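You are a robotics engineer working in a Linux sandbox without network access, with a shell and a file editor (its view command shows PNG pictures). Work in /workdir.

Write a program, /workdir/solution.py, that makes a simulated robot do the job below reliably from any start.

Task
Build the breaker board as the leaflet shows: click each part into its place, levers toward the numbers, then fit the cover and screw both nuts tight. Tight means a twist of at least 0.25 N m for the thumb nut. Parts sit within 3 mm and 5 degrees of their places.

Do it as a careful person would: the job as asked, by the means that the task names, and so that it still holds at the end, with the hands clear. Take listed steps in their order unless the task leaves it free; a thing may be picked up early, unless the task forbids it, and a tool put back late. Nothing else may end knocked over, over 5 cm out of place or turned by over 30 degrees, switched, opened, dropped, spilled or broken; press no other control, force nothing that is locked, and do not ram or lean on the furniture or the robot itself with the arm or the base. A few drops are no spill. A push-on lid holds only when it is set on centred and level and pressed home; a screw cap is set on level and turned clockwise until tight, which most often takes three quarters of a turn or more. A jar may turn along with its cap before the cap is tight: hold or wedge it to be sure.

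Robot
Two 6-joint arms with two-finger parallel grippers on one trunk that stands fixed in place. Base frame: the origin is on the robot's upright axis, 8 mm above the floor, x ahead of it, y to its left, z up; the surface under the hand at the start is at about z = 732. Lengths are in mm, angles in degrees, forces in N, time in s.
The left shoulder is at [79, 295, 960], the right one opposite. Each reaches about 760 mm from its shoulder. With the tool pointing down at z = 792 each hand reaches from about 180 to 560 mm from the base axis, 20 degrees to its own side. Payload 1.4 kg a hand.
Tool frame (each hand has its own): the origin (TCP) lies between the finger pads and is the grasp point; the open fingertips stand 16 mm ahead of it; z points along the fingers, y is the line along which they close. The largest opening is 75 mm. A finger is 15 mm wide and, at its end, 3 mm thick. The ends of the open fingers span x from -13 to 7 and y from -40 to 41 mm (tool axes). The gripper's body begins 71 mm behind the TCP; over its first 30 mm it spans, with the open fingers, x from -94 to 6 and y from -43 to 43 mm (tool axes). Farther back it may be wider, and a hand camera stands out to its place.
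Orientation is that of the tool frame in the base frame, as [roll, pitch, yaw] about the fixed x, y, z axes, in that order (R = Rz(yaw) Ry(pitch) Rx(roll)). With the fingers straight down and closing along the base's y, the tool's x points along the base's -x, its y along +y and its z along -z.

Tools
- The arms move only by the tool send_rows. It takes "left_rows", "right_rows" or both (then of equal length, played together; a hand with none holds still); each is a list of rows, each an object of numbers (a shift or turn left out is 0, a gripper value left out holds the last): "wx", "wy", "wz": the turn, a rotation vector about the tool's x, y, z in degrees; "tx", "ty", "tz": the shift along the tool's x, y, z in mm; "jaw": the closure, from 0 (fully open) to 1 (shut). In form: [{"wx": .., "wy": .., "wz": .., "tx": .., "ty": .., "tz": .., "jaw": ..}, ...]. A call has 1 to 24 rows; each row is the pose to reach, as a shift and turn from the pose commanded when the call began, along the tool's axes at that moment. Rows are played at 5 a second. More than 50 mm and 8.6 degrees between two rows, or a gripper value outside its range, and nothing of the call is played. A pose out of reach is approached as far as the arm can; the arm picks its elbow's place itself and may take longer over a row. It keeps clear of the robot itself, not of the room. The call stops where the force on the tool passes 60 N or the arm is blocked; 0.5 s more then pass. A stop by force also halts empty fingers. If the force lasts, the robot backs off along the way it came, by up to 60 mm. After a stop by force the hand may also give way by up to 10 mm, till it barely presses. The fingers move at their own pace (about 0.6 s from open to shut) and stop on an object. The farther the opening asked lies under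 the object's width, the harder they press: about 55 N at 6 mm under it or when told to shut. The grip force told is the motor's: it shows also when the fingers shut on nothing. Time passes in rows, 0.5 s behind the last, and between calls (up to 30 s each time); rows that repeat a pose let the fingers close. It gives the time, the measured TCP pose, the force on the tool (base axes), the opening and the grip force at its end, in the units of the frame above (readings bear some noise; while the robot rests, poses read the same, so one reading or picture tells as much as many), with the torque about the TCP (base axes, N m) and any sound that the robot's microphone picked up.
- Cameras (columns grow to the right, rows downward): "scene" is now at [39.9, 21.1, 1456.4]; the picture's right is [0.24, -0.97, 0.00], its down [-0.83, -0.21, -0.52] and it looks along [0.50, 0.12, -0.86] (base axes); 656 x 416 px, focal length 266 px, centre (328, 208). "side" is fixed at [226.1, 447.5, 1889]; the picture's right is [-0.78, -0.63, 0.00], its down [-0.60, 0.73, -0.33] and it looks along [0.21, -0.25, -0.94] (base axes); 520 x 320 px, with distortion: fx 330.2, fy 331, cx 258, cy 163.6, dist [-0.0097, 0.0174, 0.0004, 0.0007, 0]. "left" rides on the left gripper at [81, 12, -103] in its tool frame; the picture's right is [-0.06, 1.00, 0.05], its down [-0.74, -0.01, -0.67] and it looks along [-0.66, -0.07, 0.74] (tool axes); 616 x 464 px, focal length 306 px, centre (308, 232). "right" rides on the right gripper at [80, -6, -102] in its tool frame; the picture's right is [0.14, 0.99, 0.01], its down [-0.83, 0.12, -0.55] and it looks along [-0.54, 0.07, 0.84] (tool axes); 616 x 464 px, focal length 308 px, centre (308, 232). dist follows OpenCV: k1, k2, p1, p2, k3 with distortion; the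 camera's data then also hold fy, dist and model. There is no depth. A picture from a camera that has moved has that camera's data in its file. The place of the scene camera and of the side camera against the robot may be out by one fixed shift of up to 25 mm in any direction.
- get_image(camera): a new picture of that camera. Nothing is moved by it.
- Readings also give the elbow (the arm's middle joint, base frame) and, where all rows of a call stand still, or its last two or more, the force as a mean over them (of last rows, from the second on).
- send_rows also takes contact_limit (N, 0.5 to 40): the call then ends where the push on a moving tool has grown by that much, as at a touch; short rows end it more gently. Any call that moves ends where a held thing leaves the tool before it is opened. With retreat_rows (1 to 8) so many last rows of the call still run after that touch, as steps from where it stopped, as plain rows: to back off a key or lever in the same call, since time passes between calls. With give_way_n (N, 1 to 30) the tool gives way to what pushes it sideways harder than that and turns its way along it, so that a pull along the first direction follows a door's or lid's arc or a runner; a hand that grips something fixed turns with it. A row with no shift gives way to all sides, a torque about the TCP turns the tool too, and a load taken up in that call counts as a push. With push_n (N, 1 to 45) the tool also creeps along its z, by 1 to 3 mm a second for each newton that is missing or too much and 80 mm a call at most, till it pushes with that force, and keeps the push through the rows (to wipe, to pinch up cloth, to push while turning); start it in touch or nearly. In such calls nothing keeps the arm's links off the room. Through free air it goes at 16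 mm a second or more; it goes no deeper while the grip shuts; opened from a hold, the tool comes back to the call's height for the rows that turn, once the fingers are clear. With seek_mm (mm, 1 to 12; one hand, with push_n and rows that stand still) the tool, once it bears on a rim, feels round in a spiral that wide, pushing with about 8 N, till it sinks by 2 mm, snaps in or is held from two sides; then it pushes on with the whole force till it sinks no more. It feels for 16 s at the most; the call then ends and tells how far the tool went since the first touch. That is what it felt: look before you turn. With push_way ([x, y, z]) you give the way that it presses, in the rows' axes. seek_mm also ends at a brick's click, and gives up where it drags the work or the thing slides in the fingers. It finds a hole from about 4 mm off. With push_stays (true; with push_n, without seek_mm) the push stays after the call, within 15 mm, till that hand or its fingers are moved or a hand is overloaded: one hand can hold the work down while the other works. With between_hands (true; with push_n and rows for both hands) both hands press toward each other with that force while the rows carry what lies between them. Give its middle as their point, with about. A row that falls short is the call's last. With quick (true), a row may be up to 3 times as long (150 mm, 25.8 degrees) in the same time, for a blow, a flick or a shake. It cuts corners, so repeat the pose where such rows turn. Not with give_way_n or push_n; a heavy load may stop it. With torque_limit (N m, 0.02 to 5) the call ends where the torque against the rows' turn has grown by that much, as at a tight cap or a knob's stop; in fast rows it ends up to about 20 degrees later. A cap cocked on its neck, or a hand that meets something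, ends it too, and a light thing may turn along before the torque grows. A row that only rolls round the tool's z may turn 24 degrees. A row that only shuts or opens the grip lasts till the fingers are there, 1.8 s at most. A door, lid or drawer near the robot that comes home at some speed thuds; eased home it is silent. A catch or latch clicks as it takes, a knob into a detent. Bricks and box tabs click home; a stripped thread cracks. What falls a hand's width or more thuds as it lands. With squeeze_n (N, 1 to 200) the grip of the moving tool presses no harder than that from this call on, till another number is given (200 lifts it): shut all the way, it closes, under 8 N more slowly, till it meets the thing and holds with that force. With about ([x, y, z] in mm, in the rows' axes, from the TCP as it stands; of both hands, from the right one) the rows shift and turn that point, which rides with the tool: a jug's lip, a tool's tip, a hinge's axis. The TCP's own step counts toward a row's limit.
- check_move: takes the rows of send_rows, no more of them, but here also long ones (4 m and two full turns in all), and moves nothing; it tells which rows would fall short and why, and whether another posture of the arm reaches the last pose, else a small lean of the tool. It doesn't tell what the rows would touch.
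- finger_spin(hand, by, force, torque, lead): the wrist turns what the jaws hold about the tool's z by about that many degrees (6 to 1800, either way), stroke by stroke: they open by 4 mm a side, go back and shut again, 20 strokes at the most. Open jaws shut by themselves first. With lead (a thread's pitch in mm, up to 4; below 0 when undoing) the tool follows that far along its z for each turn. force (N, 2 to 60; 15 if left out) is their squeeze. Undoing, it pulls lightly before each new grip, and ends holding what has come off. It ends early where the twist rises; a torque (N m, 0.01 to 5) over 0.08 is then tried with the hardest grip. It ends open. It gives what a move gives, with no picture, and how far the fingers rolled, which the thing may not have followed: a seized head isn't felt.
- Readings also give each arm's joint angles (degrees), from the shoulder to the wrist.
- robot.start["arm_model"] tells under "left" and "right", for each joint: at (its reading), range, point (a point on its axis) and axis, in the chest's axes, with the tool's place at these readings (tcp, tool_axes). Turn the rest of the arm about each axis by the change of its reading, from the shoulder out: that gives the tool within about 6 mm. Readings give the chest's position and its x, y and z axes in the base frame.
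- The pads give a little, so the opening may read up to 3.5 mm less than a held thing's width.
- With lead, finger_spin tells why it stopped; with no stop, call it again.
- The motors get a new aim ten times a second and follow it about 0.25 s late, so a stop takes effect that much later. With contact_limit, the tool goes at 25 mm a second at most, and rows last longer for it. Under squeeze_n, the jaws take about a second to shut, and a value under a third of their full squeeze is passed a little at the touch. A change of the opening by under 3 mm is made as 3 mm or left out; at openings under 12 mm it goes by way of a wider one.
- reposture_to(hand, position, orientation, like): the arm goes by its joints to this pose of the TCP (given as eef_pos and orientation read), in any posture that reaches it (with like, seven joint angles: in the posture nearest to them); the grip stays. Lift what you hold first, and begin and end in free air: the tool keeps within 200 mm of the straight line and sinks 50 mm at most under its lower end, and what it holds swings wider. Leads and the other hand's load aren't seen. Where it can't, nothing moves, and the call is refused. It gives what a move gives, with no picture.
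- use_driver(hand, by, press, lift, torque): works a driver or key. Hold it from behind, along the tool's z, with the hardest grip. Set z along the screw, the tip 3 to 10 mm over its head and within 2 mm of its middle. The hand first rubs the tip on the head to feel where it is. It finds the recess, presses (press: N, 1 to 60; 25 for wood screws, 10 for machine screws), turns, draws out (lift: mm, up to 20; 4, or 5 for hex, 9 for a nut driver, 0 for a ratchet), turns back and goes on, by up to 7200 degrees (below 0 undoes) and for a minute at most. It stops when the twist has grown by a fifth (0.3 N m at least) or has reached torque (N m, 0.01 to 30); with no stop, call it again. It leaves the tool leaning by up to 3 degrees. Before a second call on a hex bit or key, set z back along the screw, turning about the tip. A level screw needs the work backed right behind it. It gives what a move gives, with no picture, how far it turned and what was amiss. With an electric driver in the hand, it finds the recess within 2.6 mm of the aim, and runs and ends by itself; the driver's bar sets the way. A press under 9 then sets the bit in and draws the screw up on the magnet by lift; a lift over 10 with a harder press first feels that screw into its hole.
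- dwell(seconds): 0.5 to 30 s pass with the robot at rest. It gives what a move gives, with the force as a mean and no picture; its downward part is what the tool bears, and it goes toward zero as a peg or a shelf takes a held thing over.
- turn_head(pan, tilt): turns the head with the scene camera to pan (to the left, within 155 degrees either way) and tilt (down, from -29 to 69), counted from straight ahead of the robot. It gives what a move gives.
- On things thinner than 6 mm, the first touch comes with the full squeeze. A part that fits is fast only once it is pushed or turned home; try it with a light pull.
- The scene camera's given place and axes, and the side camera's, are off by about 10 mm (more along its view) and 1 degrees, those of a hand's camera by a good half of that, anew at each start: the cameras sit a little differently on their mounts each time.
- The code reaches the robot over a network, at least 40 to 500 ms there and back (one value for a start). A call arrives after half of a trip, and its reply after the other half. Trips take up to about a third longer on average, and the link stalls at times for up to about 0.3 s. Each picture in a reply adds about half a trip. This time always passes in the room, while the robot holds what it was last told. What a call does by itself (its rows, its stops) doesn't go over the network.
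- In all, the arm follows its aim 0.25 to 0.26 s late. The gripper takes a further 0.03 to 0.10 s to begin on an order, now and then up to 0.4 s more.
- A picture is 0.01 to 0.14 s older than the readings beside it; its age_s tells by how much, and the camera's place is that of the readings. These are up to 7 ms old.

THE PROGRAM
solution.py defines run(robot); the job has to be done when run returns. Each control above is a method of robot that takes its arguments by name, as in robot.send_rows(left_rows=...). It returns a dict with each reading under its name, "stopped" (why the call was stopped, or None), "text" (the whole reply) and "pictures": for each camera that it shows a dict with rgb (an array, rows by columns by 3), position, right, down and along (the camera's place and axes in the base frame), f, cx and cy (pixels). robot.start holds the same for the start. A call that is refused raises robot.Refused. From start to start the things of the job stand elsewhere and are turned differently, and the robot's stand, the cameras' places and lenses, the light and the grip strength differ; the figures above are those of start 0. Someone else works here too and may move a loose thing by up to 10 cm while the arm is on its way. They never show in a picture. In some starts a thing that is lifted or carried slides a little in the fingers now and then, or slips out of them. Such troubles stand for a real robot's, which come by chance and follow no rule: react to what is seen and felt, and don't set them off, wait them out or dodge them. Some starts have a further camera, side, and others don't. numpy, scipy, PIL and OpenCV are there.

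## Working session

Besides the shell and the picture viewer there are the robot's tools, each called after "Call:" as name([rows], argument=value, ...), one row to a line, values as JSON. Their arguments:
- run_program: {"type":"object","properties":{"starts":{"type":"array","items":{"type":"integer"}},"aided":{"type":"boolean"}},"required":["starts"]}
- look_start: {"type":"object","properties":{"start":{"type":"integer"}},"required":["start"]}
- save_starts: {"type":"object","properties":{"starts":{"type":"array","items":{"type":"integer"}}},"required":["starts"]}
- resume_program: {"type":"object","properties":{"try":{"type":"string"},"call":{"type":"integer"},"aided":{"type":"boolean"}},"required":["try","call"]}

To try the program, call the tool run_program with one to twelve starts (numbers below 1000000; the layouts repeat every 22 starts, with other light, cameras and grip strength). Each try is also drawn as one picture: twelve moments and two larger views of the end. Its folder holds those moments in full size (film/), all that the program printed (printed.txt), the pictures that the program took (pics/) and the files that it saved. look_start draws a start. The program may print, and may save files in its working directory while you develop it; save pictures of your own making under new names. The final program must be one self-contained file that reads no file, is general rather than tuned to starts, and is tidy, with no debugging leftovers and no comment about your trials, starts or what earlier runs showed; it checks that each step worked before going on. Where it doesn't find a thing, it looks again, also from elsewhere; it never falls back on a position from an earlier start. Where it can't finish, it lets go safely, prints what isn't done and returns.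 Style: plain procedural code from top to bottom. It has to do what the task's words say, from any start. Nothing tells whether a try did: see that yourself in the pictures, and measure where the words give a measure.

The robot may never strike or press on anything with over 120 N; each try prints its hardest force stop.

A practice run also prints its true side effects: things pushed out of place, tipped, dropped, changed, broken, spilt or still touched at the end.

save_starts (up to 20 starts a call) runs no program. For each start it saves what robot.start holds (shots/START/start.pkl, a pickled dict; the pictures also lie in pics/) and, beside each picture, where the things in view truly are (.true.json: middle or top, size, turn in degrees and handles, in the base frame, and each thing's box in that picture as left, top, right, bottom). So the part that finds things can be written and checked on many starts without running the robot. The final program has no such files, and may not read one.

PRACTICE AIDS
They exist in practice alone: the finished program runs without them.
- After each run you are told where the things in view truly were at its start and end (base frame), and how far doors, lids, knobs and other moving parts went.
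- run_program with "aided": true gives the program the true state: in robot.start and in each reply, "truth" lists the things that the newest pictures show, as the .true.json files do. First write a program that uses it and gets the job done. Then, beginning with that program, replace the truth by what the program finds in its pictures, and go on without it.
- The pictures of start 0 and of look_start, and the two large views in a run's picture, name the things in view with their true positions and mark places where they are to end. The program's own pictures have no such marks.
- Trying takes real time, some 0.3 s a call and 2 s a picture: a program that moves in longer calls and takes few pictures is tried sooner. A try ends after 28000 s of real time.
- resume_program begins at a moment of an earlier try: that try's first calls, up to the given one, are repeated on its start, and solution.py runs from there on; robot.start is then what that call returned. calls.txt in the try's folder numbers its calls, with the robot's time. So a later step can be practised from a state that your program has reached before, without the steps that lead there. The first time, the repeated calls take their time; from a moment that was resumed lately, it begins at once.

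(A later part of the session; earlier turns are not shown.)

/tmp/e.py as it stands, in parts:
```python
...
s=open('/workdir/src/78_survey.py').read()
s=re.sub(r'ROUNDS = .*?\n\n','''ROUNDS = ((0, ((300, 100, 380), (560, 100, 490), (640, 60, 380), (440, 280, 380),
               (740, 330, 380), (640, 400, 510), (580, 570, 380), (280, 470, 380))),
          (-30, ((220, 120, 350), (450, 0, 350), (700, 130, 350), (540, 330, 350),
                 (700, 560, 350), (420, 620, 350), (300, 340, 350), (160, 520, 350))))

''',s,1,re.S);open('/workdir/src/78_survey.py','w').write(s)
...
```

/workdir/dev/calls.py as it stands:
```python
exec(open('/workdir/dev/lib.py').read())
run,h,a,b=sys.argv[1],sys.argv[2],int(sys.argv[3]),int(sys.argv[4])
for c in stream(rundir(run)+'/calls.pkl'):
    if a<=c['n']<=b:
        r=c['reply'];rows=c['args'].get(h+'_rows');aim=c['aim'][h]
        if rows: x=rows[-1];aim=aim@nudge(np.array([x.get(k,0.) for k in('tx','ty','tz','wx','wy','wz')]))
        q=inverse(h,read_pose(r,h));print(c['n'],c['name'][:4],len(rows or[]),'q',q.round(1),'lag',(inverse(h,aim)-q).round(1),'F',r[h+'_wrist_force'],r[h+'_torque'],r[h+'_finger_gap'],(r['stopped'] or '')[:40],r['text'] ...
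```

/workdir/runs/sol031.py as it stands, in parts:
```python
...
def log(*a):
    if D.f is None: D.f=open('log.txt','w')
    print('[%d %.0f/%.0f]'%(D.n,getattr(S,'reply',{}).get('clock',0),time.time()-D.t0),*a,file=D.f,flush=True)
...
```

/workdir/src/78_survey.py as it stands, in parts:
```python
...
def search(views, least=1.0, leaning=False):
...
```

```bash
cd /workdir && grep -E "PLAN|ABOVE|DOWN|SEATED|SETBACK|held|pinch" runs/033_start68/log.txt | awk '/PLAN blan!/{f=1} f' | cut -c1-150 | head -95
```

```text
[854 1232/1234] PLAN blan!l22:4 q[  0  24  23  40 -22  86] at[402 282] toFalse
[869 1253/1247]   pinch blanking module 46.19641428778432 45.1
[872 1256/1250]   held [ 0.11  0.01  0.57 -0.49  0.69  0.46]
[886 1273/1271]   ABOVE [0. 0.] [-0.35  1.28 14.75 -0.35  6.19 -0.42] [0.39 0.25]
[889 1276/1275]   DOWN blanking module left 2.5 [-0.5  -0.5   7.54  0.02  5.1  -0.07]
[892 1279/1279]   DOWN blanking module left 4 [-0.13 -0.19  8.13 -0.01  4.9   0.11]
[895 1282/1285]   DOWN blanking module left 4 [-0.5  26.12  9.34  2.39  3.91  0.82]
[898 1286/1289]   DOWN blanking module left 0 [-1.06 22.98  9.03  1.97  3.74  1.42]
[913 1300/1309]   ABOVE [ 1.  -0.3] [ 1.62  1.25 17.15  0.23  5.39  0.11] [0.36 0.23]
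[916 1304/1314]   DOWN blanking module left 2.5 [-0.26 -0.39  7.45 -0.08  5.13  0.04]
[919 1306/1317]   DOWN blanking module left 4 [ 0.13 -0.55  6.45  0.23  4.69 -0.  ]
[922 1309/1321]   DOWN blanking module left 4 [ 0.47 -0.08  6.97 -0.06  4.49  0.02]
[925 1312/1326]   DOWN blanking module left 0 [ 0.17 -0.44  7.51 -0.14  4.45  0.1 ]
[935 1321/1339]   ABOVE [-1.   0.3] [-0.11  1.61 17.01 -0.38  5.65 -0.01] [0.35 0.23]
[938 1324/1344]   DOWN blanking module left 2.5 [-1.26  0.4  11.47 -0.05  4.94  0.39]
[941 1327/1348]   DOWN blanking module left 4 [ 0.18 -0.06  6.35 -0.28  5.12  0.4 ]
[944 1330/1353]   DOWN blanking module left 4 [ 0.17 -0.38  6.31 -0.13  4.78  0.22]
[947 1333/1358]   DOWN blanking module left 0 [ 0.39 -0.08  6.55 -0.26  5.04  0.17]
[954 1340/1369]   ABOVE [2.2  0.41] [ 2.96  1.15 16.63 -0.35  5.02 -0.09] [0.36 0.24]
[957 1344/1374]   DOWN blanking module left 2.5 [ 1.87  0.16 12.92  0.15  4.32  0.12]
[960 1346/1379]   DOWN blanking module left 4 [ 2.15  0.14 12.32  0.16  4.13  0.15]
[963 1349/1384]   DOWN blanking module left 4 [-2.03 -0.63 11.32 -0.01  5.    0.28]
[966 1352/1390]   DOWN blanking module left 0 [ 0.35 -0.18  6.57 -0.26  4.89  0.32]
[972 1358/1399]   ABOVE [-2.2  -0.41] [-2.07  0.24 14.34 -0.2   5.8  -0.05] [0.37 0.24]
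[975 1361/1405]   DOWN blanking module left 2.5 [-2.12  0.02 11.43 -0.08  5.44  0.16]
[978 1364/1409]   DOWN blanking module left 4 [0.77 3.65 7.97 0.29 4.99 0.12]
[981 1367/1414]   DOWN blanking module left 4 [ 0.27 -0.38  6.88 -0.24  4.97  0.37]
[984 1370/1419]   DOWN blanking module left 0 [ 0.6  -0.53  7.01 -0.24  4.85  0.26]
[986 1373/1423] SETBACK the blanking module won't go into its place
[1003 1396/1451] PLAN blan!l23:5 q[ -11   29   15   50   21 -104] at[411 253] toFalse
[1019 1420/1469]   pinch blanking module 46.19641428778432 45.5
[1022 1423/1473]   held [-0.05  0.21 -1.28  1.11  0.64 -0.37]
[1040 1446/1502]   ABOVE [0. 0.] [ 1.02  1.96 16.16  0.29  5.45  0.27] [0.37 0.24]
[1043 1450/1507]   DOWN blanking module left 2.5 [-0.41 -0.67  7.17  0.19  4.8   0.01]
[1046 1452/1511]   DOWN blanking module left 4 [ 0.3  -0.7   6.72  0.11  4.49  0.06]
[1049 1455/1516]   DOWN blanking module left 4 [ 0.12 -0.61  7.05  0.09  4.47  0.06]
[1052 1458/1521]   DOWN blanking module left 0 [ 0.11 -0.6   7.2  -0.02  4.67  0.04]
[1060 1467/1533]   ABOVE [ 1.   -0.31] [ 2.29  0.95 17.94 -0.67  5.37 -0.13] [0.35 0.23]
[1063 1470/1539]   DOWN blanking module left 2.5 [ 1.29 -0.33 12.79 -0.    4.44  0.38]
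[1066 1473/1543]   DOWN blanking module left 4 [ 1.31 -0.32 12.16  0.08  4.17  0.44]
[1069 1475/1548]   DOWN blanking module left 4 [-1.94 -0.68 11.07  0.06  4.77  0.2 ]
[1072 1478/1553]   DOWN blanking module left 0 [ 0.53 -0.01  6.83  0.04  4.59  0.08]
[1078 1484/1563]   ABOVE [-1.    0.31] [-0.05  2.08 17.31  0.14  5.69  0.32] [0.36 0.23]
[1081 1488/1569]   DOWN blanking module left 2.5 [-1.55  0.66 11.28  0.05  4.79  0.37]
[1084 1490/1574]   DOWN blanking module left 4 [0.99 2.64 7.13 0.27 4.43 0.36]
[1087 1493/1579]   DOWN blanking module left 4 [ 0.85 -0.42  6.63 -0.19  4.44  0.49]
[1090 1496/1584]   DOWN blanking module left 0 [ 0.02 -0.1   6.99 -0.33  4.83  0.3 ]
[1095 1501/1598]   ABOVE [2.2  0.38] [ 3.74  2.77 17.4  -0.12  4.86 -0.1 ] [0.36 0.24]
[1098 1504/1603]   DOWN blanking module left 2.5 [ 3.65  1.9  12.69  0.45  3.77  0.15]
[1101 1507/1608]   DOWN blanking module left 4 [ 2.58  0.17 12.29 -0.04  4.13  0.5 ]
[1104 1510/1613]   DOWN blanking module left 4 [-1.43 -0.48 10.97 -0.    4.8   0.08]
[1107 1513/1619]   DOWN blanking module left 0 [1.1  1.74 9.46 0.26 4.69 0.13]
[1122 1527/1643]   ABOVE [-2.2  -0.38] [-2.37  0.53 14.39 -0.43  5.33  0.08] [0.37 0.24]
[1125 1530/1648]   DOWN blanking module left 2.5 [-1.88  0.49 11.2   0.08  4.96  0.53]
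[1128 1533/1653]   DOWN blanking module left 4 [0.84 2.77 7.15 0.19 4.95 0.36]
[1131 1536/1658]   DOWN blanking module left 4 [ 0.57 -0.38  6.74 -0.43  4.9   0.47]
[1134 1539/1663]   DOWN blanking module left 0 [ 0.12 -0.33  7.52 -0.17  4.97  0.3 ]
[1136 1541/1667] SETBACK the blanking module won't go into its place
[1153 1564/1693] PLAN blan!l22:7 q[ -7  26  19  39 -22  80] at[414 231] toFalse
[1165 1578/1704]   pinch blanking module 46.19641428778432 45.1
[1168 1581/1708]   held [-1.09 -0.13  0.01 -0.85  0.26  0.74]
[1186 1601/1735]   ABOVE [0. 0.] [ 1.31  1.92 16.87  0.56  5.23  0.02] [0.37 0.25]
[1189 1604/1740]   DOWN blanking module left 2.5 [-0.37 -0.36  6.99  0.15  5.32 -0.01]
[1192 1607/1744]   DOWN blanking module left 4 [ 0.01 -0.07  6.15  0.06  5.04  0.05]
[1195 1609/1748]   DOWN blanking module left 4 [ 0.74 -0.41  6.6   0.1   5.02  0.03]
[1198 1612/1753]   DOWN blanking module left 0 [ 1.16 -0.12  5.28 -0.14  4.98  0.02]
[1203 1621/1766]   SEATED blanking module left [0.51 0.81 2.43 0.05 0.41 0.14] True [-0.38  0.02 -0.92  0.62 -0.22 67.22]
[1207 1625/1771] PLAN cov>l53:27 q[ 19  61 -26   3 -11   8] at[713 534] to[544 256]
[1220 1645/1787]   pinch cover 13.047781850005151 14.1
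[1227 1657/1802] PLAN cov!l7:9 q[  -3   45  -11   58    7 -101] at[542 260] toFalse
[1238 1674/1815]   pinch cover 13.047781850005151 14.1
[1241 1678/1819]   held [ 0.95 -0.16 -1.42  0.73  0.05  0.17]
[1261 1707/1860]   ABOVE [0. 0.] [ 2.04  1.69 21.55  0.92 -0.38  0.01] [0.29 0.28]
[1264 1710/1866]   DOWN cover left 0 [-0.55 -0.42 -0.54 -0.05  0.24 -0.23]
[1268 1715/1876]   SEATED cover left [-0.87  0.2   0.08  0.16  0.12 -0.25] False [ 0.13  0.01 -0.99  0.33 37.84 70.38]
[1272 1720/1885] PLAN nut!l0:6 q[ 25  36  18  35   0 -87] at[409 417] toFalse
[1288 1750/1907]   pinch nut 24.03864802827353 24.4
[1291 1753/1911]   held [-0.87  0.13  2.12  0.16 -1.06 -0.  ]
[1301 1765/1930]   ABOVE [0. 0.] [ 1.13  3.56 20.32  0.7   0.09 -0.16] [0.16 0.44]
[1304 1769/1937]   DOWN nut left 0 [-0.44 -0.39  6.12 -0.25  0.51 -0.15]
[1405 1991/2310] PLAN nut!l23:13 q[-18  13  55  18  22 -83] at[286 252] toFalse
[1417 2010/2322]   pinch nut 24.03864802827353 24.1
[1420 2013/2326]   held [-0.81  0.19  1.06  0.6  -0.68 -0.3 ]
[1441 2038/2355]   ABOVE [0. 0.] [ 1.94  0.87 18.15  0.55  0.23 -0.31] [0.28 0.16]
[1444 2041/2360]   DOWN nut left 0 [ 0.5   0.11  5.98  0.31 -0.33 -0.02]
```

```bash
cd /workdir && cat src/25_parts.py
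```

```text
# ---------------------------------------------------------------- the kit, at its usual size

RAIL_Y, PLATE_TOP, STUD_X, SOCKET_X, SOCKET_Y, COVER_TOP = -12.0, 7.8, 136.0, 60.0, 50.0, 49.7
NOSE_TOP, BAR_TOP, STUD_TOP, NUT_TOP = 64.3, 27.9, 70.4, 15.0
NUT_WIDTH, THREAD, PITCH = 23.4, 6.0, 0.9
MODULES = {'main switch': ('red', 18.7), 'earth leakage unit': ('yellow', 18.7), 'surge arrester': ('purple', 8.8),
           'stove breaker': ('orange', 8.8), 'geyser breaker': ('green', 8.8), 'plug breaker': ('blue', 8.8),
           'light breaker': ('white', 8.8), 'blanking module': ('black', 8.8)}
BARS = {'neutral bar': 'blue', 'earth bar': 'green'}
STEPS = (('neutral bar', -SOCKET_X), ('earth bar', SOCKET_X), ('main switch', -100), ('earth leakage unit', -60),
         ('surge arrester', -30), ('stove breaker', -10), ('geyser breaker', 10), ('plug breaker', 30), ('plug breaker', 50),
         ('light breaker', 70), ('light breaker', 90), ('blanking module', 110), ('cover', 0), ('nut', -STUD_X), ('nut', STUD_X))


def seats_of(kind, only=None):
    """The poses on the plate that count as the place of a kind of part."""
    y = 0 if kind == 'cover' else SOCKET_Y if kind in BARS else RAIL_Y
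    step = 30 if kind == 'nut' else 180 if kind in BARS or kind == 'blanking module' else 360
    return [pose(np.multiply((x, y, PLATE_TOP + COVER_TOP * (kind == 'nut')), S.scale)) @ rot(2, angle)
            for name, x in STEPS if name == kind and only in (None, x) for angle in range(0, 360, step)]


def plate_solids():
    top = PLATE_TOP - 0.2
    solids = [('slate', -150, 150, -75, 75, 2, top, 0), ('white', -120.2, 120.2, -65.6, -54.4, top, top + 0.1, 0),
              ('steel', -126.2, 126.2, RAIL_Y - 17.4, RAIL_Y + 17.4, top, 15.2, 1.6)]
    for k in (-1, 1):
        solids += [('black', x - 0.5, x + 0.5, RAIL_Y + 22 * k, RAIL_Y + 38 * k, top, 18.7, 0)
                   for x in (-120, -80, *range(-40, 121, 20))]
        solids += [('black', -140, 140, 67.9 * k, 71.2 * k, top, 9.5, 0), ('black', -140, 140, 67.8 * k, 68.4 * k, 9.5, 13.4, 0)]
        solids += [('steel', k * STUD_X - r, k * STUD_X + r, RAIL_Y - r, RAIL_Y + r, low, high, ROUND)
                   for r, low, high in ((5.5, top, 54.6), (2.9, 54.6, STUD_TOP))]
        x, y = k * SOCKET_X, SOCKET_Y
        for j in (-1, 1):
            for out, low, high in ((0, top, 11.1), (2.25, 11.1, 13.4)):
                solids += [('black', x - 35.5 - out, x + 35.5 + out, y + j * (6.45 + out), y + j * 9.3, low, high, 0),
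                           ('black', x + j * (35.5 + out), x + j * 38.3, y - 9.3, y + 9.3, low, high, 0)]
    return solids


def module_solids(paint, w):
    solids = [('grey', -w, w, -40, 40, 6.2, 44, 0), ('grey', -w, w, -40, -18, 0, 6.2, 0), ('grey', -w, w, 18, 40, 0, 6.2, 0),
              (paint, -w - 0.15, w + 0.15, -22.5, 22.5, 44, NOSE_TOP, 3.4)]
    if paint != 'black':
        solids += [('black' if paint == 'white' else paint, 3.3 - w, w - 3.3, -13.8, -8.1, NOSE_TOP, 73, 1),
                   ('black', 2 - w, w - 2, -15, -3, NOSE_TOP, NOSE_TOP + 0.1, 0),
                   ('white', 0.5 - w, w - 0.5, 6.8, 15.3, NOSE_TOP, NOSE_TOP + 0.1, 0)]
    return solids


def cover_solids():
    top, under, near, far = COVER_TOP, COVER_TOP - 2.7, RAIL_Y - 23.6, RAIL_Y + 23.6
    solids = [('white', -150, 150, far, 75, under, top, 0), ('white', -150, 150, -75, near, under, top, 0),
              ('white', -44, 44, 30.5, 43.2, top, 68, 1.5)]
    for k in (-1, 1):
        solids += [('white', 120.9 * k, 150 * k, near, far, under, top, 0), ('white', -150, 150, 72 * k, 75 * k, 0, under, 0),
                   ('white', 147 * k, 150 * k, -72, 72, 0, under, 0),
                   ('black', k * STUD_X - 3.7, k * STUD_X + 3.7, RAIL_Y - 3.7, RAIL_Y + 3.7, top, top + 0.1, ROUND)]
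    for paint, first, last in (('red', 1, 2), ('yellow', 3, 4), ('purple', 5, 5), ('orange', 6, 6), ('green', 7, 7),
                               ('blue', 8, 8), ('blue', 9, 9), ('black', 12, 12)):
        solids.append((paint, 20 * first - 139.2, 20 * last - 120.8, -44.2, -40, top, top + 0.1, 0))
    return solids


def make_shapes():
    shapes = {kind: make_shape(module_solids(*look)) for kind, look in MODULES.items()}
    for kind, paint in BARS.items():
        shapes[kind] = make_shape([(paint, -35, 35, -5.7, 5.7, 0, 19.8, 0), ('brass', -32.1, 32.1, -3.6, 3.6, 19.8, BAR_TOP, 0)]
                                  + [('steel', x - 2.6, x + 2.6, -2.6, 2.6, 28.5, 28.6, ROUND) for x in range(-25, 26, 10)], 2.5)
    shapes['plate'], shapes['cover'] = make_shape(plate_solids(), 5.0), make_shape(cover_solids(), 4.0)
    shapes['nut'] = make_shape([(paint, -r, r, -r, r, low, high, ROUND) for paint, r, low, high in (
        ('brass', 12.7, 4, 13.4), ('brass top', 11.3, 14.8, 14.9), ('hole', 3.3, 14.9, NUT_TOP), ('brass', 8, 0, 4))])
    return shapes


def finger_shape(gap):
    """The open fingers' outline as the hand's own camera sees it."""
    lines = (((7, 2.9, 16), (7, 7.7, -10.9), (0, 1, 0), 10), ((7, 7.7, -10.9), (7, 15.6, -30), (0, 1, 0), 14),
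             ((7, 0.05, 16), (-5.8, 0.05, 16), (0, -1, 1), 4), ((-5.8, 0.05, 16), (-36.8, 1.35, -20), (0, -1, 0), 16),
             ((7, 0.05, 16), (7, 2.9, 16), (0, 0, 1), 3))
    rows = []
    for mirror in ([1, 1, 1], [1, -1, 1]):
        for a, b, out, count in lines:
            a, b = ((np.array(end) + [0, gap / 2, 0]) * mirror for end in (a, b))
            rows += [np.r_[a + (b - a) * (i + 1) / (count + 1), unit(b - a), 0, 0, 0, np.multiply(out, mirror), 0, 0]
                     for i in range(count)]
    return Record(edges=np.array(rows), low=None, paint=[PAINTS.index('black'), 0])


def gripper_hulls(gap):
    """Convex pieces that cover the fingers and the gripper's body."""
    tip = [(x, y, z) for z, back, thick in ((16, -6, 3), (-11, -30, 8)) for x in (back, 7) for y in (0, thick)]
    middle = [(x, y, z) for z, back, thick in ((-11, -30, 8), (-37, -64, 19)) for x in (back, 7) for y in (0, thick)]
    root = [(x, y, z) for z, back, thick in ((-37, -64, 19), (-46, -96, 26), (-70, -96, 30)) for x in (back, 8) for y in (-1, thick)]
    return [(np.array(piece) + [0, gap / 2, 0]) * [1, k, 1] for piece in (tip, middle, root) for k in (-1, 1)] + [
        corners((-96, -50, -90), (9, 50, -53))]
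```

```bash
cd /workdir && cat > dev/downs.py <<'E'
import sys,glob,re,numpy as np
for d in sorted(sum([glob.glob('/workdir/runs/%s*'%r) for r in sys.argv[1:]],[])):
    try: L=open(d+'/log.txt').read().split('\n')
    except: continue
    cur=[];acc=[];rej=[];se=[]
    for l in L:
        m=re.search(r'(DOWN|SEATED) (.*?) (left|right).*?\[(.*?)\]',l[l.find(']')+1:])
        if not m or 'bar' in m[2] or m[2] in('cover','nut'): continue
        v=np.array(m[4].split(),float)[:3]
        if m[1]=='DOWN': cur.append(v)
        else:
            acc.append(cur[-1][2]);se.append(v[2]);rej+=['%s(%.1f,%.1f,%.1f)'%(m[2][:2],*c) for c in cur[:-1] if c[2]<9.5];cur=[]
    if acc: print(d[14:],'acc %.1f..%.1f seat %.1f..%.1f'%(min(acc),max(acc),min(se),max(se)),' '.join(rej[:7]))
E
python3 dev/downs.py 02 03
```

```text
025_start2 acc 2.6..5.0 seat 0.4..1.7 ma(-0.6,1.6,7.9) ma(-0.4,-3.0,8.1) ma(0.5,4.4,8.0) ma(0.3,1.8,8.8) ma(-0.4,-2.6,9.1) ma(0.5,7.1,9.4) ma(-0.7,1.1,8.5)Traceback (most recent call last):
  File "/workdir/dev/downs.py", line 12, in <module>
    acc.append(cur[-1][2]);se.append(v[2]);rej+=['%s(%.1f,%.1f,%.1f)'%(m[2][:2],*c) for c in cur[:-1] if c[2]<9.5];cur=[]
               ~~~^^^^
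IndexError: list index out of range
```

```bash
cd /workdir && grep -E "PLAN|stroke|CUT|SETBACK|TIGHT|CHECKPOINT" runs/033_start72/log.txt | awk '/PLAN nut!/{f=1} f' | cut -c1-420 | sed -n '1,4p;26,48p'; python3 dev/calls.py runs/033_start72 left 1146 1152 | cut -c1-260
```

```text
[1029 1877/1901] PLAN nut!l0:8 q[ 2 42  9 37  0 91] at[454 364] toFalse
[1065 1946/1975] CHECKPOINT ('nut', -136.0)
[1065 1946/1975] CHECKPOINT tighten
[1073 1966/1990]   stroke 0 [-1.79 -0.45 -1.89] 0.1
[1119 2096/2217]   stroke 22 [ 1.09  1.14 -1.07] 0.1
[1121 2101/2227]   stroke 23 [ 0.33  1.82 -1.44] 0.03
[1124 2107/2239]   stroke 24 [ 1.2   2.74 -1.23] 0.08
[1126 2114/2251]   stroke 25 [ 2.    2.63 -0.54] 0.1
[1128 2120/2262]   stroke 26 [ 0.82  1.75 -1.6 ] 0.06
[1130 2125/2272]   stroke 27 [ 1.67  1.97 -0.76] 0.08
[1132 2131/2282]   stroke 28 [ 1.33  2.25 -1.14] 0.11
[1134 2136/2294]   stroke 29 [ 1.85  2.07 -1.21] 0.09
[1136 2143/2306]   stroke 30 [ 1.86  1.98 -1.46] 0.08
[1138 2149/2317]   stroke 31 [ 2.77  1.   -0.6 ] 0.09
[1142 2158/2336]   stroke 32 [ 2.71  1.75 -1.35] 0.07
[1146 2167/2352]   stroke 33 [ 3.26  0.24 -1.24] 0.06
[1148 2173/2363]   stroke 34 [ 3.18 -0.16 -1.01] 0.07
[1150 2177/2372] CUT left hand out of reach, approached as far as the arm can: row 1 (row 1: the arm can't take that pose from this posture; short by 0.0 mm and 3.0 degrees) | left joints allow a turn about the tool's z of: [20.0, -220.0]
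[1152 2180/2373] SETBACK a move was cut short
[1160 2191/2379] CHECKPOINT ('nut', -136.0)
[1160 2191/2379] CHECKPOINT tighten
[1170 2210/2398]   stroke 0 [ 3.    1.87 -0.99] 0.1
[1174 2219/2416]   stroke 1 [ 4.14 -0.43 -0.7 ] 0.2
[1175 2221/2420] CUT left joints allow a turn about the tool's z of: [80.0, -160.0] | stopped in row 4 (left hand): the torque grew by the amount asked; the commanded pose is now the measured one
[1185 2236/2453]   TIGHT False 1 [-0.08, -0.18, 0.27] 0.15000000000000002 21.7
[1189 2241/2463] CHECKPOINT ('nut', -136.0)
[1189 2241/2463] CHECKPOINT tightenTraceback (most recent call last):
  File "/workdir/dev/calls.py", line 3, in <module>
    for c in stream(rundir(run)+'/calls.pkl'):
             ~~~~~~^^^^^^^^^^^^^^^^^^^^^^^^^^
  File "<string>", line 6, in stream
FileNotFoundError: [Errno 2] No such file or directory: '/workdir/runs/runs/033_start72/calls.pkl'
```

```bash
cd /workdir && sed -i 's/^        else:$/        elif cur:/' dev/downs.py && python3 dev/downs.py 029 03 | cut -c1-230;  python3 dev/calls.py 033_start72 left 1144 1150 | cut -c1-220; python3 dev/calls.py 033_start72 left 1170 1207 | cut -c1-220
```

```text
029_start54 acc 2.3..3.2 seat -5.9..2.0 li(-1.1,0.2,2.1) li(-0.5,0.2,2.9)
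029_start59 acc 1.8..2.6 seat -3.4..2.5 ma(-1.8,1.2,9.1) ea(-0.4,1.4,8.5) ea(-0.2,1.4,7.7) ea(-0.4,1.6,8.0) su(-0.9,0.1,2.0) pl(-1.1,0.3,2.4) pl(-0.8,0.2,2.2)
030_start66 acc 1.6..3.2 seat -0.2..3.0 bl(-0.3,-0.6,9.4)
030_start81 acc 1.4..2.7 seat 0.2..2.4 ma(-0.9,-0.0,9.0) ea(-1.2,0.6,8.1) ea(-1.5,0.6,8.3) ea(-1.3,-1.6,8.6) ea(0.8,12.8,9.3) ea(-1.8,-0.7,9.1) st(-1.1,0.5,8.9)
031_start103 acc 1.7..2.9 seat -0.1..2.6 st(-1.0,0.6,8.9) bl(-0.1,3.4,7.0)
031_start73 acc 1.9..3.2 seat 1.0..2.6 ma(-1.7,0.5,8.6)
031_start75 acc 1.9..4.6 seat 0.1..2.9 ma(0.4,4.4,9.4)
031_start76 acc 1.7..3.5 seat 1.1..2.1 
032_start78 acc 1.5..4.6 seat 0.2..2.1 bl(-0.2,0.1,5.8)
032_start80 acc 1.5..2.6 seat 1.0..1.9 
032_start83 acc 1.5..3.2 seat 1.2..2.2 ea(-0.7,0.4,9.3) st(-0.7,0.4,9.5) bl(-1.5,0.9,8.9)
032_start84 acc 2.1..4.1 seat 1.5..3.8 bl(0.0,0.2,6.6)
032_start85 acc 1.1..4.2 seat 0.4..3.1 ge(-0.0,-1.1,8.6)
032_start87 acc 1.4..2.7 seat 0.6..2.0 
033_start67 acc 2.2..2.9 seat 0.8..2.0 ma(-0.8,-0.2,8.1)
033_start68 acc 1.7..5.3 seat -0.9..2.4 bl(-0.5,-0.5,7.5) bl(-0.1,-0.2,8.1) bl(-0.5,26.1,9.3) bl(-1.1,23.0,9.0) bl(-0.3,-0.4,7.5) bl(0.1,-0.6,6.5) bl(0.5,-0.1,7.0)
033_start69 acc 2.0..3.1 seat 0.8..1.7 ma(-1.4,0.6,9.5)
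033_start70 acc 1.7..2.6 seat 0.7..3.4 ea(-1.3,-0.3,8.7)
033_start71 acc 1.7..3.0 seat 1.4..2.2 ma(-1.2,-0.6,8.4) ea(-0.9,-0.3,9.3)
033_start72 acc 1.6..3.0 seat 0.5..3.4 
1144 send 7 q [-29.9  33.8  10.8  49.3   2.5  31.9] lag [-0.   1.7 -1.2  0.3 -0.5 -1.7] F [-6.3, 4.6, 1.7] [-0.11, -0.01, -0.09] 31.4  
1145 send 3 q [-30.   33.8  10.9  49.1   2.3  31.3] lag [-0.6  1.6 -0.4 -2.  -1.5 -1.1] F [-1.3, 4.4, 2.4] [-0.07, 0.09, -0.09] 31.4  
1146 send 3 q [-30.   33.7  10.9  49.1   2.3  31.3] lag [-0.6  0.3 -0.4 -2.1 -1.6 -1.2] F [0.7, 1.6, 1.5] [-0.08, 0.06, -0.06] 31.4  
1147 send 7 q [-32.9  26.7  22.5  43.8   2.4  97. ] lag [-0.6 -1.   0.7 -1.5 -0.5  2. ] F [4.6, -0.8, 0.2] [-0.28, -0.18, 0.07] 22.4  
1148 send 7 q [-30.   34.2  10.4  49.9   2.6  31.9] lag [ 0.1  1.4 -0.8 -0.7 -0.7 -2. ] F [-5.9, 4.7, 2.2] [-0.18, -0.02, -0.11] 31.5  
1149 send 7 q [-32.9  26.8  22.4  43.7   3.1  96.9] lag [-0.6 -1.   0.8 -1.5 -1.2  2. ] F [4.3, -1.0, 1.1] [-0.23, -0.15, 0.08] 21.7  
1150 send 7 q [-32.8  26.7  22.5  43.9   3.3  97.4] lag [  2.9   8.8 -12.9   5.3  -1.4 -67.4] F [-0.9, 0.8, -0.5] [0.01, 0.02, -0.04] 31.5  
1170 send 3 q [-29.9  34.1  10.5  49.3   2.2  30.9] lag [-0.7  1.6 -0.4 -2.2 -1.7 -1.3] F [-3.2, 5.6, 4.1] [-0.06, 0.09, -0.07] 30.6  
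1171 send 7 q [-33.2  26.9  22.6  43.6   3.2  96.6] lag [-0.2 -1.2  0.7 -1.4 -0.3  2.3] F [3.5, -1.4, 0.2] [-0.13, -0.13, 0.2] 21.7  
1172 send 7 q [-30.   34.5  10.1  50.2   2.6  31.4] lag [ 0.1  1.1 -0.6 -1.1 -0.9 -1.6] F [-6.7, 5.2, 1.2] [-0.15, -0.03, -0.08] 31.5  
1173 send 3 q [-30.   34.4  10.2  50.1   2.6  30.5] lag [-0.2  0.3 -0.4 -3.  -1.9 -1.3] F [-3.2, 5.0, 1.2] [-0.26, -0.02, -0.07] 31.5  
1174 send 3 q [-30.   34.5  10.1  50.2   2.6  30.5] lag [-0.2  0.2 -0.3 -3.3 -2.1 -1.2] F [0.3, 2.5, 1.6] [-0.03, 0.07, -0.09] 31.5  
1175 send 7 q [-30.6  32.3  13.6  47.5   2.6  42.2] lag [-2.9 -6.5  9.5 -6.  -1.  56.5] F [-5.4, 4.2, -2.0] [0.04, 0.13, -0.22] 21.7 stopped in row 4 (left hand): the torque 
1176 repo 0 q [-30.7  32.4  13.5  47.5   2.9  40.8] lag [ 0.1 -0.1  0.1  0.1 -0.3  1.4] F [0.7, -0.4, -2.6] [0.16, 0.03, 0.15] 21.5  
1177 repo 0 q [-30.7  32.3  13.5  47.5   2.9  40.8] lag [ 0.1 -0.1  0.1  0.1 -0.3  1.4] F [0.0, -0.8, -2.3] [0.13, 0.07, 0.17] 21.5  
1178 send 3 q [-31.8  32.2  13.7  46.8   2.2  51.4] lag [-0.5 -1.2  0.8 -2.1 -1.9  1.4] F [6.4, -2.6, 1.2] [-0.05, 0.1, 0.08] 31.5  
1179 send 3 q [-32.1  32.   14.2  47.    1.8  53.3] lag [-0.5 -1.3  1.  -0.  -1.5  3.2] F [7.6, -2.9, -0.6] [0.07, -0.08, 0.4] 22.4  
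1180 send 3 q [-32.3  31.6  14.9  46.5   2.1  56.6] lag [-0.5 -1.4  1.  -2.3  0.7  3.8] F [5.3, -4.4, 0.8] [0.02, 0.25, 0.49] 22.4  
1181 send 3 q [-32.5  31.   15.7  46.1   2.2  60.3] lag [-0.4 -1.3  0.9 -1.8  0.6  3.9] F [6.2, -4.7, 1.4] [-0.01, 0.18, 0.55] 22.4  
1182 send 3 q [-32.8  30.7  16.2  46.2   2.2  64.6] lag [-0.3 -1.4  1.1 -0.   0.7  3.5] F [4.8, -3.5, 0.2] [-0.1, -0.12, 0.47] 22.4  
1183 send 3 q [-33.   30.   17.3  45.4   2.   68.4] lag [-0.  -1.1  0.7 -2.   0.8  3.5] F [3.1, -4.0, 1.4] [0.0, -0.03, 0.43] 22.2  
1184 send 3 q [-32.9  29.6  18.   45.4   1.8  73.2] lag [ 0.1 -1.2  0.8  0.2  1.   2.6] F [3.4, -4.5, -0.7] [0.03, -0.19, 0.26] 22.0  
1185 send 3 q [-33.3  29.2  18.7  45.2   1.8  76.9] lag [-0.1 -1.2  0.9 -1.3  1.1  2.8] F [2.8, -3.7, 0.8] [-0.08, -0.18, 0.27] 21.7  
1186 send 3 q [-33.3  29.3  18.6  45.3   1.6  76.9] lag [ 0.   0.1 -0.3 -1.4 -0.3 -0.4] F [-1.5, 0.4, 3.1] [-0.11, -0.21, -0.12] 21.7  
1187 send 1 q [-33.2  29.3  18.6  45.2   1.6  76.9] lag [-0.1  0.1 -0.2 -1.3 -0.3 -0.4] F [-0.2, 0.7, 0.8] [-0.04, 0.08, -0.04] 31.7  
1188 send 6 q [-33.3  25.2  13.5  53.9   1.6  77. ] lag [-0.1 -1.7 -1.   0.9 -0.4 -0.5] F [0.2, 0.0, -2.8] [0.0, -0.11, -0.06] 31.7  
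1190 send 8 q [-32.5  28.9  13.7  49.5   1.6  64.1] lag [ 0.1  1.1  0.7 -1.2  0.  -0.7] F [-1.6, 0.6, 2.6] [0.05, 0.07, -0.03] 37.6  
1192 send 3 q [-32.3  30.4  13.   49.6   1.9  63.1] lag [ 0.4  1.3 -1.4  0.6  0.9 -0.7] F [-6.1, 3.5, 0.0] [-0.11, 0.06, -0.08] 37.6  
1193 send 3 q [-32.3  30.3  13.1  49.5   1.9  63.6] lag [ 0.3 -1.3 -0.5  0.7  0.9  0.8] F [2.3, -3.0, -2.4] [-0.05, -0.02, 0.1] 37.6  
1194 send 3 q [-32.2  30.4  13.   49.6   1.9  63.7] lag [ 0.4 -1.5 -0.3  0.7  1.1  0.8] F [2.4, -2.2, -2.5] [-0.08, -0.01, 0.11] 37.6  
1195 send 3 q [-32.4  30.3  13.   49.6   2.2  63.7] lag [ 0.1 -1.5 -0.4  0.9  1.1  0.8] F [1.9, -2.6, -1.9] [-0.13, -0.01, 0.06] 37.6  
1196 send 6 q [-32.4  32.7  12.8  49.8   2.1  63.6] lag [ 0.1  1.3 -0.2 -0.9 -0.3 -0.1] F [-3.7, 1.6, 2.2] [0.07, 0.0, 0.0] 37.6  
1197 send 5 q [-29.6  33.9  10.4  49.2   2.2  31.7] lag [ 0.   1.3 -1.  -0.  -0.  -1.8] F [-5.6, 4.2, 1.6] [-0.12, -0.01, -0.09] 30.8  
1199 send 7 q [-31.3  31.4  14.7  48.2   3.8  53.1] lag [-1.9 -5.9  8.4 -5.8 -1.3 46.1] F [-0.9, 3.3, 0.1] [0.0, 0.08, -0.06] 14.1 stopped in row 4 (left hand): the torque 
1200 repo 0 q [-31.3  31.3  14.6  48.7   4.4  51.8] lag [ 0.   0.   0.1 -0.5 -0.6  1.2] F [-1.2, 1.0, 0.7] [0.08, -0.1, 0.11] 0.0  
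1201 repo 0 q [-31.3  31.3  14.6  48.6   4.4  52.2] lag [-0.   0.1  0.1 -0.5 -0.6  0.9] F [-0.9, -0.2, 0.6] [0.01, -0.04, 0.11] 0.0  
1202 send 3 q [-31.7  31.8  13.9  46.5   1.6  52.4] lag [-0.5  1.5 -1.2 -1.  -1.1  0.8] F [-5.9, 3.3, 0.3] [0.15, 0.03, 0.07] 31.0  
1203 send 3 q [-31.8  31.7  14.1  47.2   1.4  53. ] lag [-0.6 -1.4  1.1  0.6  1.8  3.9] F [5.5, -4.5, -0.4] [-0.1, -0.15, 0.53] 21.9  
1204 send 3 q [-31.7  31.7  14.   47.1   1.3  53.2] lag [ 0.  -0.1 -0.4 -0.6  0.1 -0.3] F [-1.4, 0.4, 0.4] [-0.02, -0.14, 0.03] 21.9  
1205 send 1 q [-31.6  31.8  14.   47.1   1.3  53.1] lag [-0.  -0.1 -0.3 -0.6  0.1 -0.2] F [-0.4, -0.1, -1.3] [0.0, 0.02, -0.03] 31.9  
1206 send 6 q [-31.7  28.    8.6  56.3   1.2  53.2] lag [ 0.  -2.  -0.7  0.6  0.  -0.2] F [-0.2, 0.0, -3.0] [-0.02, -0.08, 0.0] 31.9  
```

```bash
cd /workdir; cat dev/nuts.py; python3 dev/nuts.py 030 031 032 033 | cut -c1-200
```

```text
exec(open('/workdir/dev/lib.py').read())
import re
for d in sorted(sum((glob.glob('/workdir/runs/%s*'%a) for a in sys.argv[1:]),[])):
    out=[]
    for l in open(d+'/log.txt'):
        m=re.search(r'fit (\d+) ',l)
        if m: pic=int(m[1])
        if 'DOWN nut' in l:
            o=np.array(l.split('[')[2].split(']')[0].split(),float);v=restore(d.split('/')[-1],pic);n=load_of(v.hand)
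            ray=pose_of(S.plate)[:3,:3].T@(middle_of(n)-camera_of(v)[:3,3]);u=unit(ray[:2]);w=np.array([-u[1],u[0]])
            out.append('(%.1f %.1f z%.1f)'%(o[:2]@u,o[:2]@w,o[2]-12.9*S.scale));info='%s s%.2f tan%.2f'%(v.hand[0],S.scale,size(ray[:2])/-ray[2])
        if 'TIGHT' in l and out: print(d[14:],info,' '.join(out));out=[]
030_start66 l s1.02 tan0.78 (1.9 0.2 z-11.3)
030_start66 r s1.02 tan1.87 (0.5 -0.2 z-0.4) (2.6 0.2 z-10.4)
031_start103 r s0.97 tan0.72 (-1.1 -1.5 z-2.4) (2.5 0.3 z-11.5)
031_start103 l s0.97 tan0.71 (2.5 -0.0 z-11.2)
031_start73 r s0.93 tan0.71 (-0.7 -0.9 z-2.6) (0.3 -1.6 z-2.7) (-0.4 -1.3 z-3.0) (0.7 -1.7 z-3.3) (0.5 -0.2 z-3.2) (0.0 -2.6 z-3.3) (3.2 0.0 z-10.7)
031_start73 l s0.93 tan0.84 (6.9 -0.6 z-1.1) (6.1 -0.4 z-1.3) (2.2 0.2 z-9.1)
031_start75 r s1.07 tan0.66 (2.7 1.3 z-10.9)
031_start75 r s1.07 tan2.06 (1.5 0.0 z-6.8)
031_start76 r s1.01 tan0.72 (0.1 -0.9 z-2.1) (2.7 0.1 z-11.0)
031_start76 l s1.01 tan0.74 (0.1 0.1 z-2.4) (3.2 -0.3 z-11.3)
032_start78 r s1.05 tan0.72 (0.9 0.2 z-8.6)
032_start78 l s1.05 tan0.72 (-0.6 -0.4 z-6.4)
032_start83 r s0.94 tan0.71 (0.7 0.2 z-8.4)
032_start83 l s0.94 tan0.70 (0.3 -0.1 z-7.9)
032_start84 l s1.07 tan0.69 (0.3 0.3 z-9.3)
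032_start84 r s1.07 tan0.74 (0.2 -0.4 z-9.3)
032_start85 l s1.03 tan0.70 (-0.0 -0.1 z-7.1)
032_start85 r s1.03 tan0.70 (0.6 0.9 z-8.0)
032_start87 r s0.93 tan0.72 (0.0 0.4 z-6.7)
032_start87 l s0.93 tan0.75 (1.2 0.4 z-7.4)
033_start67 l s0.96 tan0.67 (0.3 0.3 z-7.5)
033_start67 r s0.96 tan0.79 (0.2 1.1 z-7.6)
033_start68 l s1.03 tan0.75 (0.3 0.5 z-7.1)
033_start68 l s1.03 tan1.50 (0.5 0.0 z-7.3)
033_start69 r s1.00 tan0.70 (0.6 -0.0 z-8.8)
033_start69 r s1.00 tan2.09 (1.0 0.0 z-8.0)
033_start70 l s0.96 tan0.71 (0.1 0.4 z-7.7)
033_start70 r s0.96 tan0.71 (0.3 0.1 z-7.8)
033_start71 l s0.98 tan0.70 (-0.0 0.3 z-7.6)
033_start71 r s0.98 tan0.73 (0.1 0.3 z-8.9)
033_start72 l s0.95 tan0.68 (0.6 0.3 z-7.6)
033_start72 r s0.95 tan0.95 (1.4 -0.3 z-8.1)
```

```bash
cd /workdir && cat > dev/strokes.py <<'E'
import sys,glob,re,numpy as np
for d in sorted(sum([glob.glob('/workdir/runs/%s*'%r) for r in sys.argv[1:]],[])):
    cur=[]
    for l in open(d+'/log.txt'):
        m=re.search(r'stroke (\d+) \[(.*?)\]',l)
        if m: cur.append(np.array(m[2].split(),float))
        if 'TIGHT' in l:
            c=np.array(cur);cur=[]
            if len(c): print(d[14:],len(c),'first',c[:10].mean(0).round(1),'last',c[-4:].mean(0).round(1),'max',c[:,0].max().round(1),l.split('TIGHT')[1].strip()[:60])
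E
python3 dev/strokes.py 031 032 033
```

```text
031_start103 31 first [ 0.7 -0.2 -0. ] last [ 1.6  0.  -0. ] max 2.6 True 30 [0.16, 0.2, 0.57] 0.09 22.8
031_start103 30 first [ 0.8  2.6 -0.9] last [ 0.6  3.6 -0.5] max 2.4 False 29 [0.2, 0.14, 0.12] 0.095 0.0
031_start103 1 first [ 4.1 -1.8 -0.3] last [ 4.1 -1.8 -0.3] max 4.1 True 0 [-0.15, -0.23, 0.55] 0.1 22.8
031_start73 37 first [-0.4  0.1  1.8] last [0.9 0.2 0.2] max 1.6 False 36 [0.05, 0.08, 0.42] 0.09 21.1
031_start73 1 first [1.6 2.6 2.1] last [1.6 2.6 2.1] max 1.6 True 0 [0.17, -0.07, 0.56] 0.1 21.8
031_start73 37 first [2.  3.1 0. ] last [ 3.1  2.2 -0.5] max 3.7 False 0 [0.07, -0.03, 0.45] 0.1 21.1
031_start73 1 first [ 5.6 -2.8  0.3] last [ 5.6 -2.8  0.3] max 5.6 True 0 [0.0, -0.04, 0.54] 0.1 21.8
031_start75 36 first [ 0.1 -1.  -0.6] last [ 0.  -1.3 -0.5] max 1.2 True 35 [0.07, 0.22, 0.53] 0.11 25.9
031_start75 37 first [-1.7  1.2 -0.7] last [-0.   1.6 -0.7] max 0.7 True 36 [0.26, -0.07, 0.65] 0.11 25.0
031_start76 34 first [1.4 0.1 0.5] last [ 2.3  2.1 -0.2] max 3.2 True 33 [-0.14, 0.44, 0.51] 0.09 23.0
031_start76 34 first [-1.5 -2.  -1.6] last [-1.9 -0.7 -0.9] max -0.5 True 33 [0.26, 0.52, 0.57] 0.11 23.0
032_start78 36 first [ 0.3 -1.2  0.3] last [ 0.2 -1.5 -0.2] max 1.6 True 35 [0.17, 0.35, 0.52] 0.09 24.9
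032_start78 36 first [-1.2  0.  -0.9] last [ 1.4  1.5 -0.8] max 2.7 True 35 [0.0, 0.02, 0.55] 0.1 24.1
032_start83 31 first [ 0.1 -0.4  0.8] last [0.9 0.3 0.7] max 1.6 True 30 [0.54, -0.29, 0.53] 0.09 22.3
032_start83 31 first [-1.3  0.2 -1.2] last [ 2.4  0.7 -1.9] max 3.1 True 30 [0.04, 0.04, 0.51] 0.08 22.3
032_start84 29 first [-1.1 -0.7 -0.9] last [ 1.   0.8 -1.7] max 1.8 True 28 [0.13, 0.21, 0.64] 0.08 25.4
032_start84 29 first [0.9 0.  0.6] last [ 0.8 -0.4  0.3] max 2.0 True 28 [0.17, 0.47, 0.57] 0.12 24.8
032_start85 35 first [-1.3  0.9 -0.1] last [ 2.8  0.8 -0.8] max 3.2 True 34 [-0.12, -0.12, 0.54] 0.09 24.1
032_start85 35 first [ 0.6 -0.8  0.4] last [ 0.6 -1.  -0.8] max 1.1 True 34 [0.29, -0.07, 0.54] 0.11 24.8
032_start87 36 first [0.7 0.9 1. ] last [0.3 2.  1.1] max 1.8 True 35 [0.25, -0.14, 0.53] 0.1 21.8
032_start87 36 first [-0.7 -0.6 -1.4] last [ 3.   0.4 -1.5] max 4.5 True 35 [0.22, 0.21, 0.5] 0.095 22.0
033_start67 32 first [-0.6  0.6 -1.1] last [ 1.5  1.9 -1.2] max 2.1 True 31 [0.06, 0.17, 0.51] 0.09 22.4
033_start67 32 first [ 1.3 -0.2  1.6] last [ 2.4 -0.6  0.9] max 3.3 True 31 [0.29, 0.23, 0.53] 0.08 22.4
033_start68 37 first [-0.3 -0.7 -1.3] last [ 2.6  0.6 -1.4] max 3.0 True 36 [0.2, -0.22, 0.54] 0.08 24.1
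033_start68 36 first [-0.1 -2.5  1.1] last [ 0.8 -1.9 -0.3] max 1.4 True 35 [0.35, -0.19, 0.55] 0.08 23.7
033_start69 30 first [-0.  -1.5  0.8] last [ 0.1 -1.7  0.2] max 1.6 True 29 [0.33, -0.24, 0.52] 0.095 23.0
033_start69 30 first [-0.9 -0.1 -1.8] last [ 0.7  1.  -1.3] max 1.5 True 29 [0.31, 0.1, 0.55] 0.08499999999999999 23.8
033_start70 32 first [-0.8  0.3 -1.5] last [ 4.6 -1.4 -0.2] max 5.1 True 31 [-0.02, -0.13, 0.58] 0.08 22.4
033_start70 31 first [ 0.8 -1.4  0.9] last [ 0.9 -1.9  0.5] max 1.7 True 30 [0.1, -0.07, 0.57] 0.09 21.9
033_start71 30 first [-0.6  0.6 -1. ] last [ 3.5  0.1 -0.6] max 4.0 True 29 [-0.04, 0.06, 0.54] 0.1 23.0
033_start71 30 first [ 1.3 -1.   0.5] last [ 1.2 -0.9  0.8] max 2.2 True 29 [0.18, 0.14, 0.51] 0.08 23.0
033_start72 37 first [ 0.1  0.5 -0.4] last [ 3.4  0.4 -1. ] max 4.1 False 1 [-0.08, -0.18, 0.27] 0.15000000000000002 21.7
033_start72 1 first [ 2.1  2.8 -2. ] last [ 2.1  2.8 -2. ] max 2.1 True 0 [-0.1, -0.15, 0.53] 0.1 21.9
033_start72 36 first [ 0.2 -0.4  0.5] last [ 0.5 -0.3  0.1] max 1.6 True 35 [0.15, -0.34, 0.6] 0.1 21.9
```

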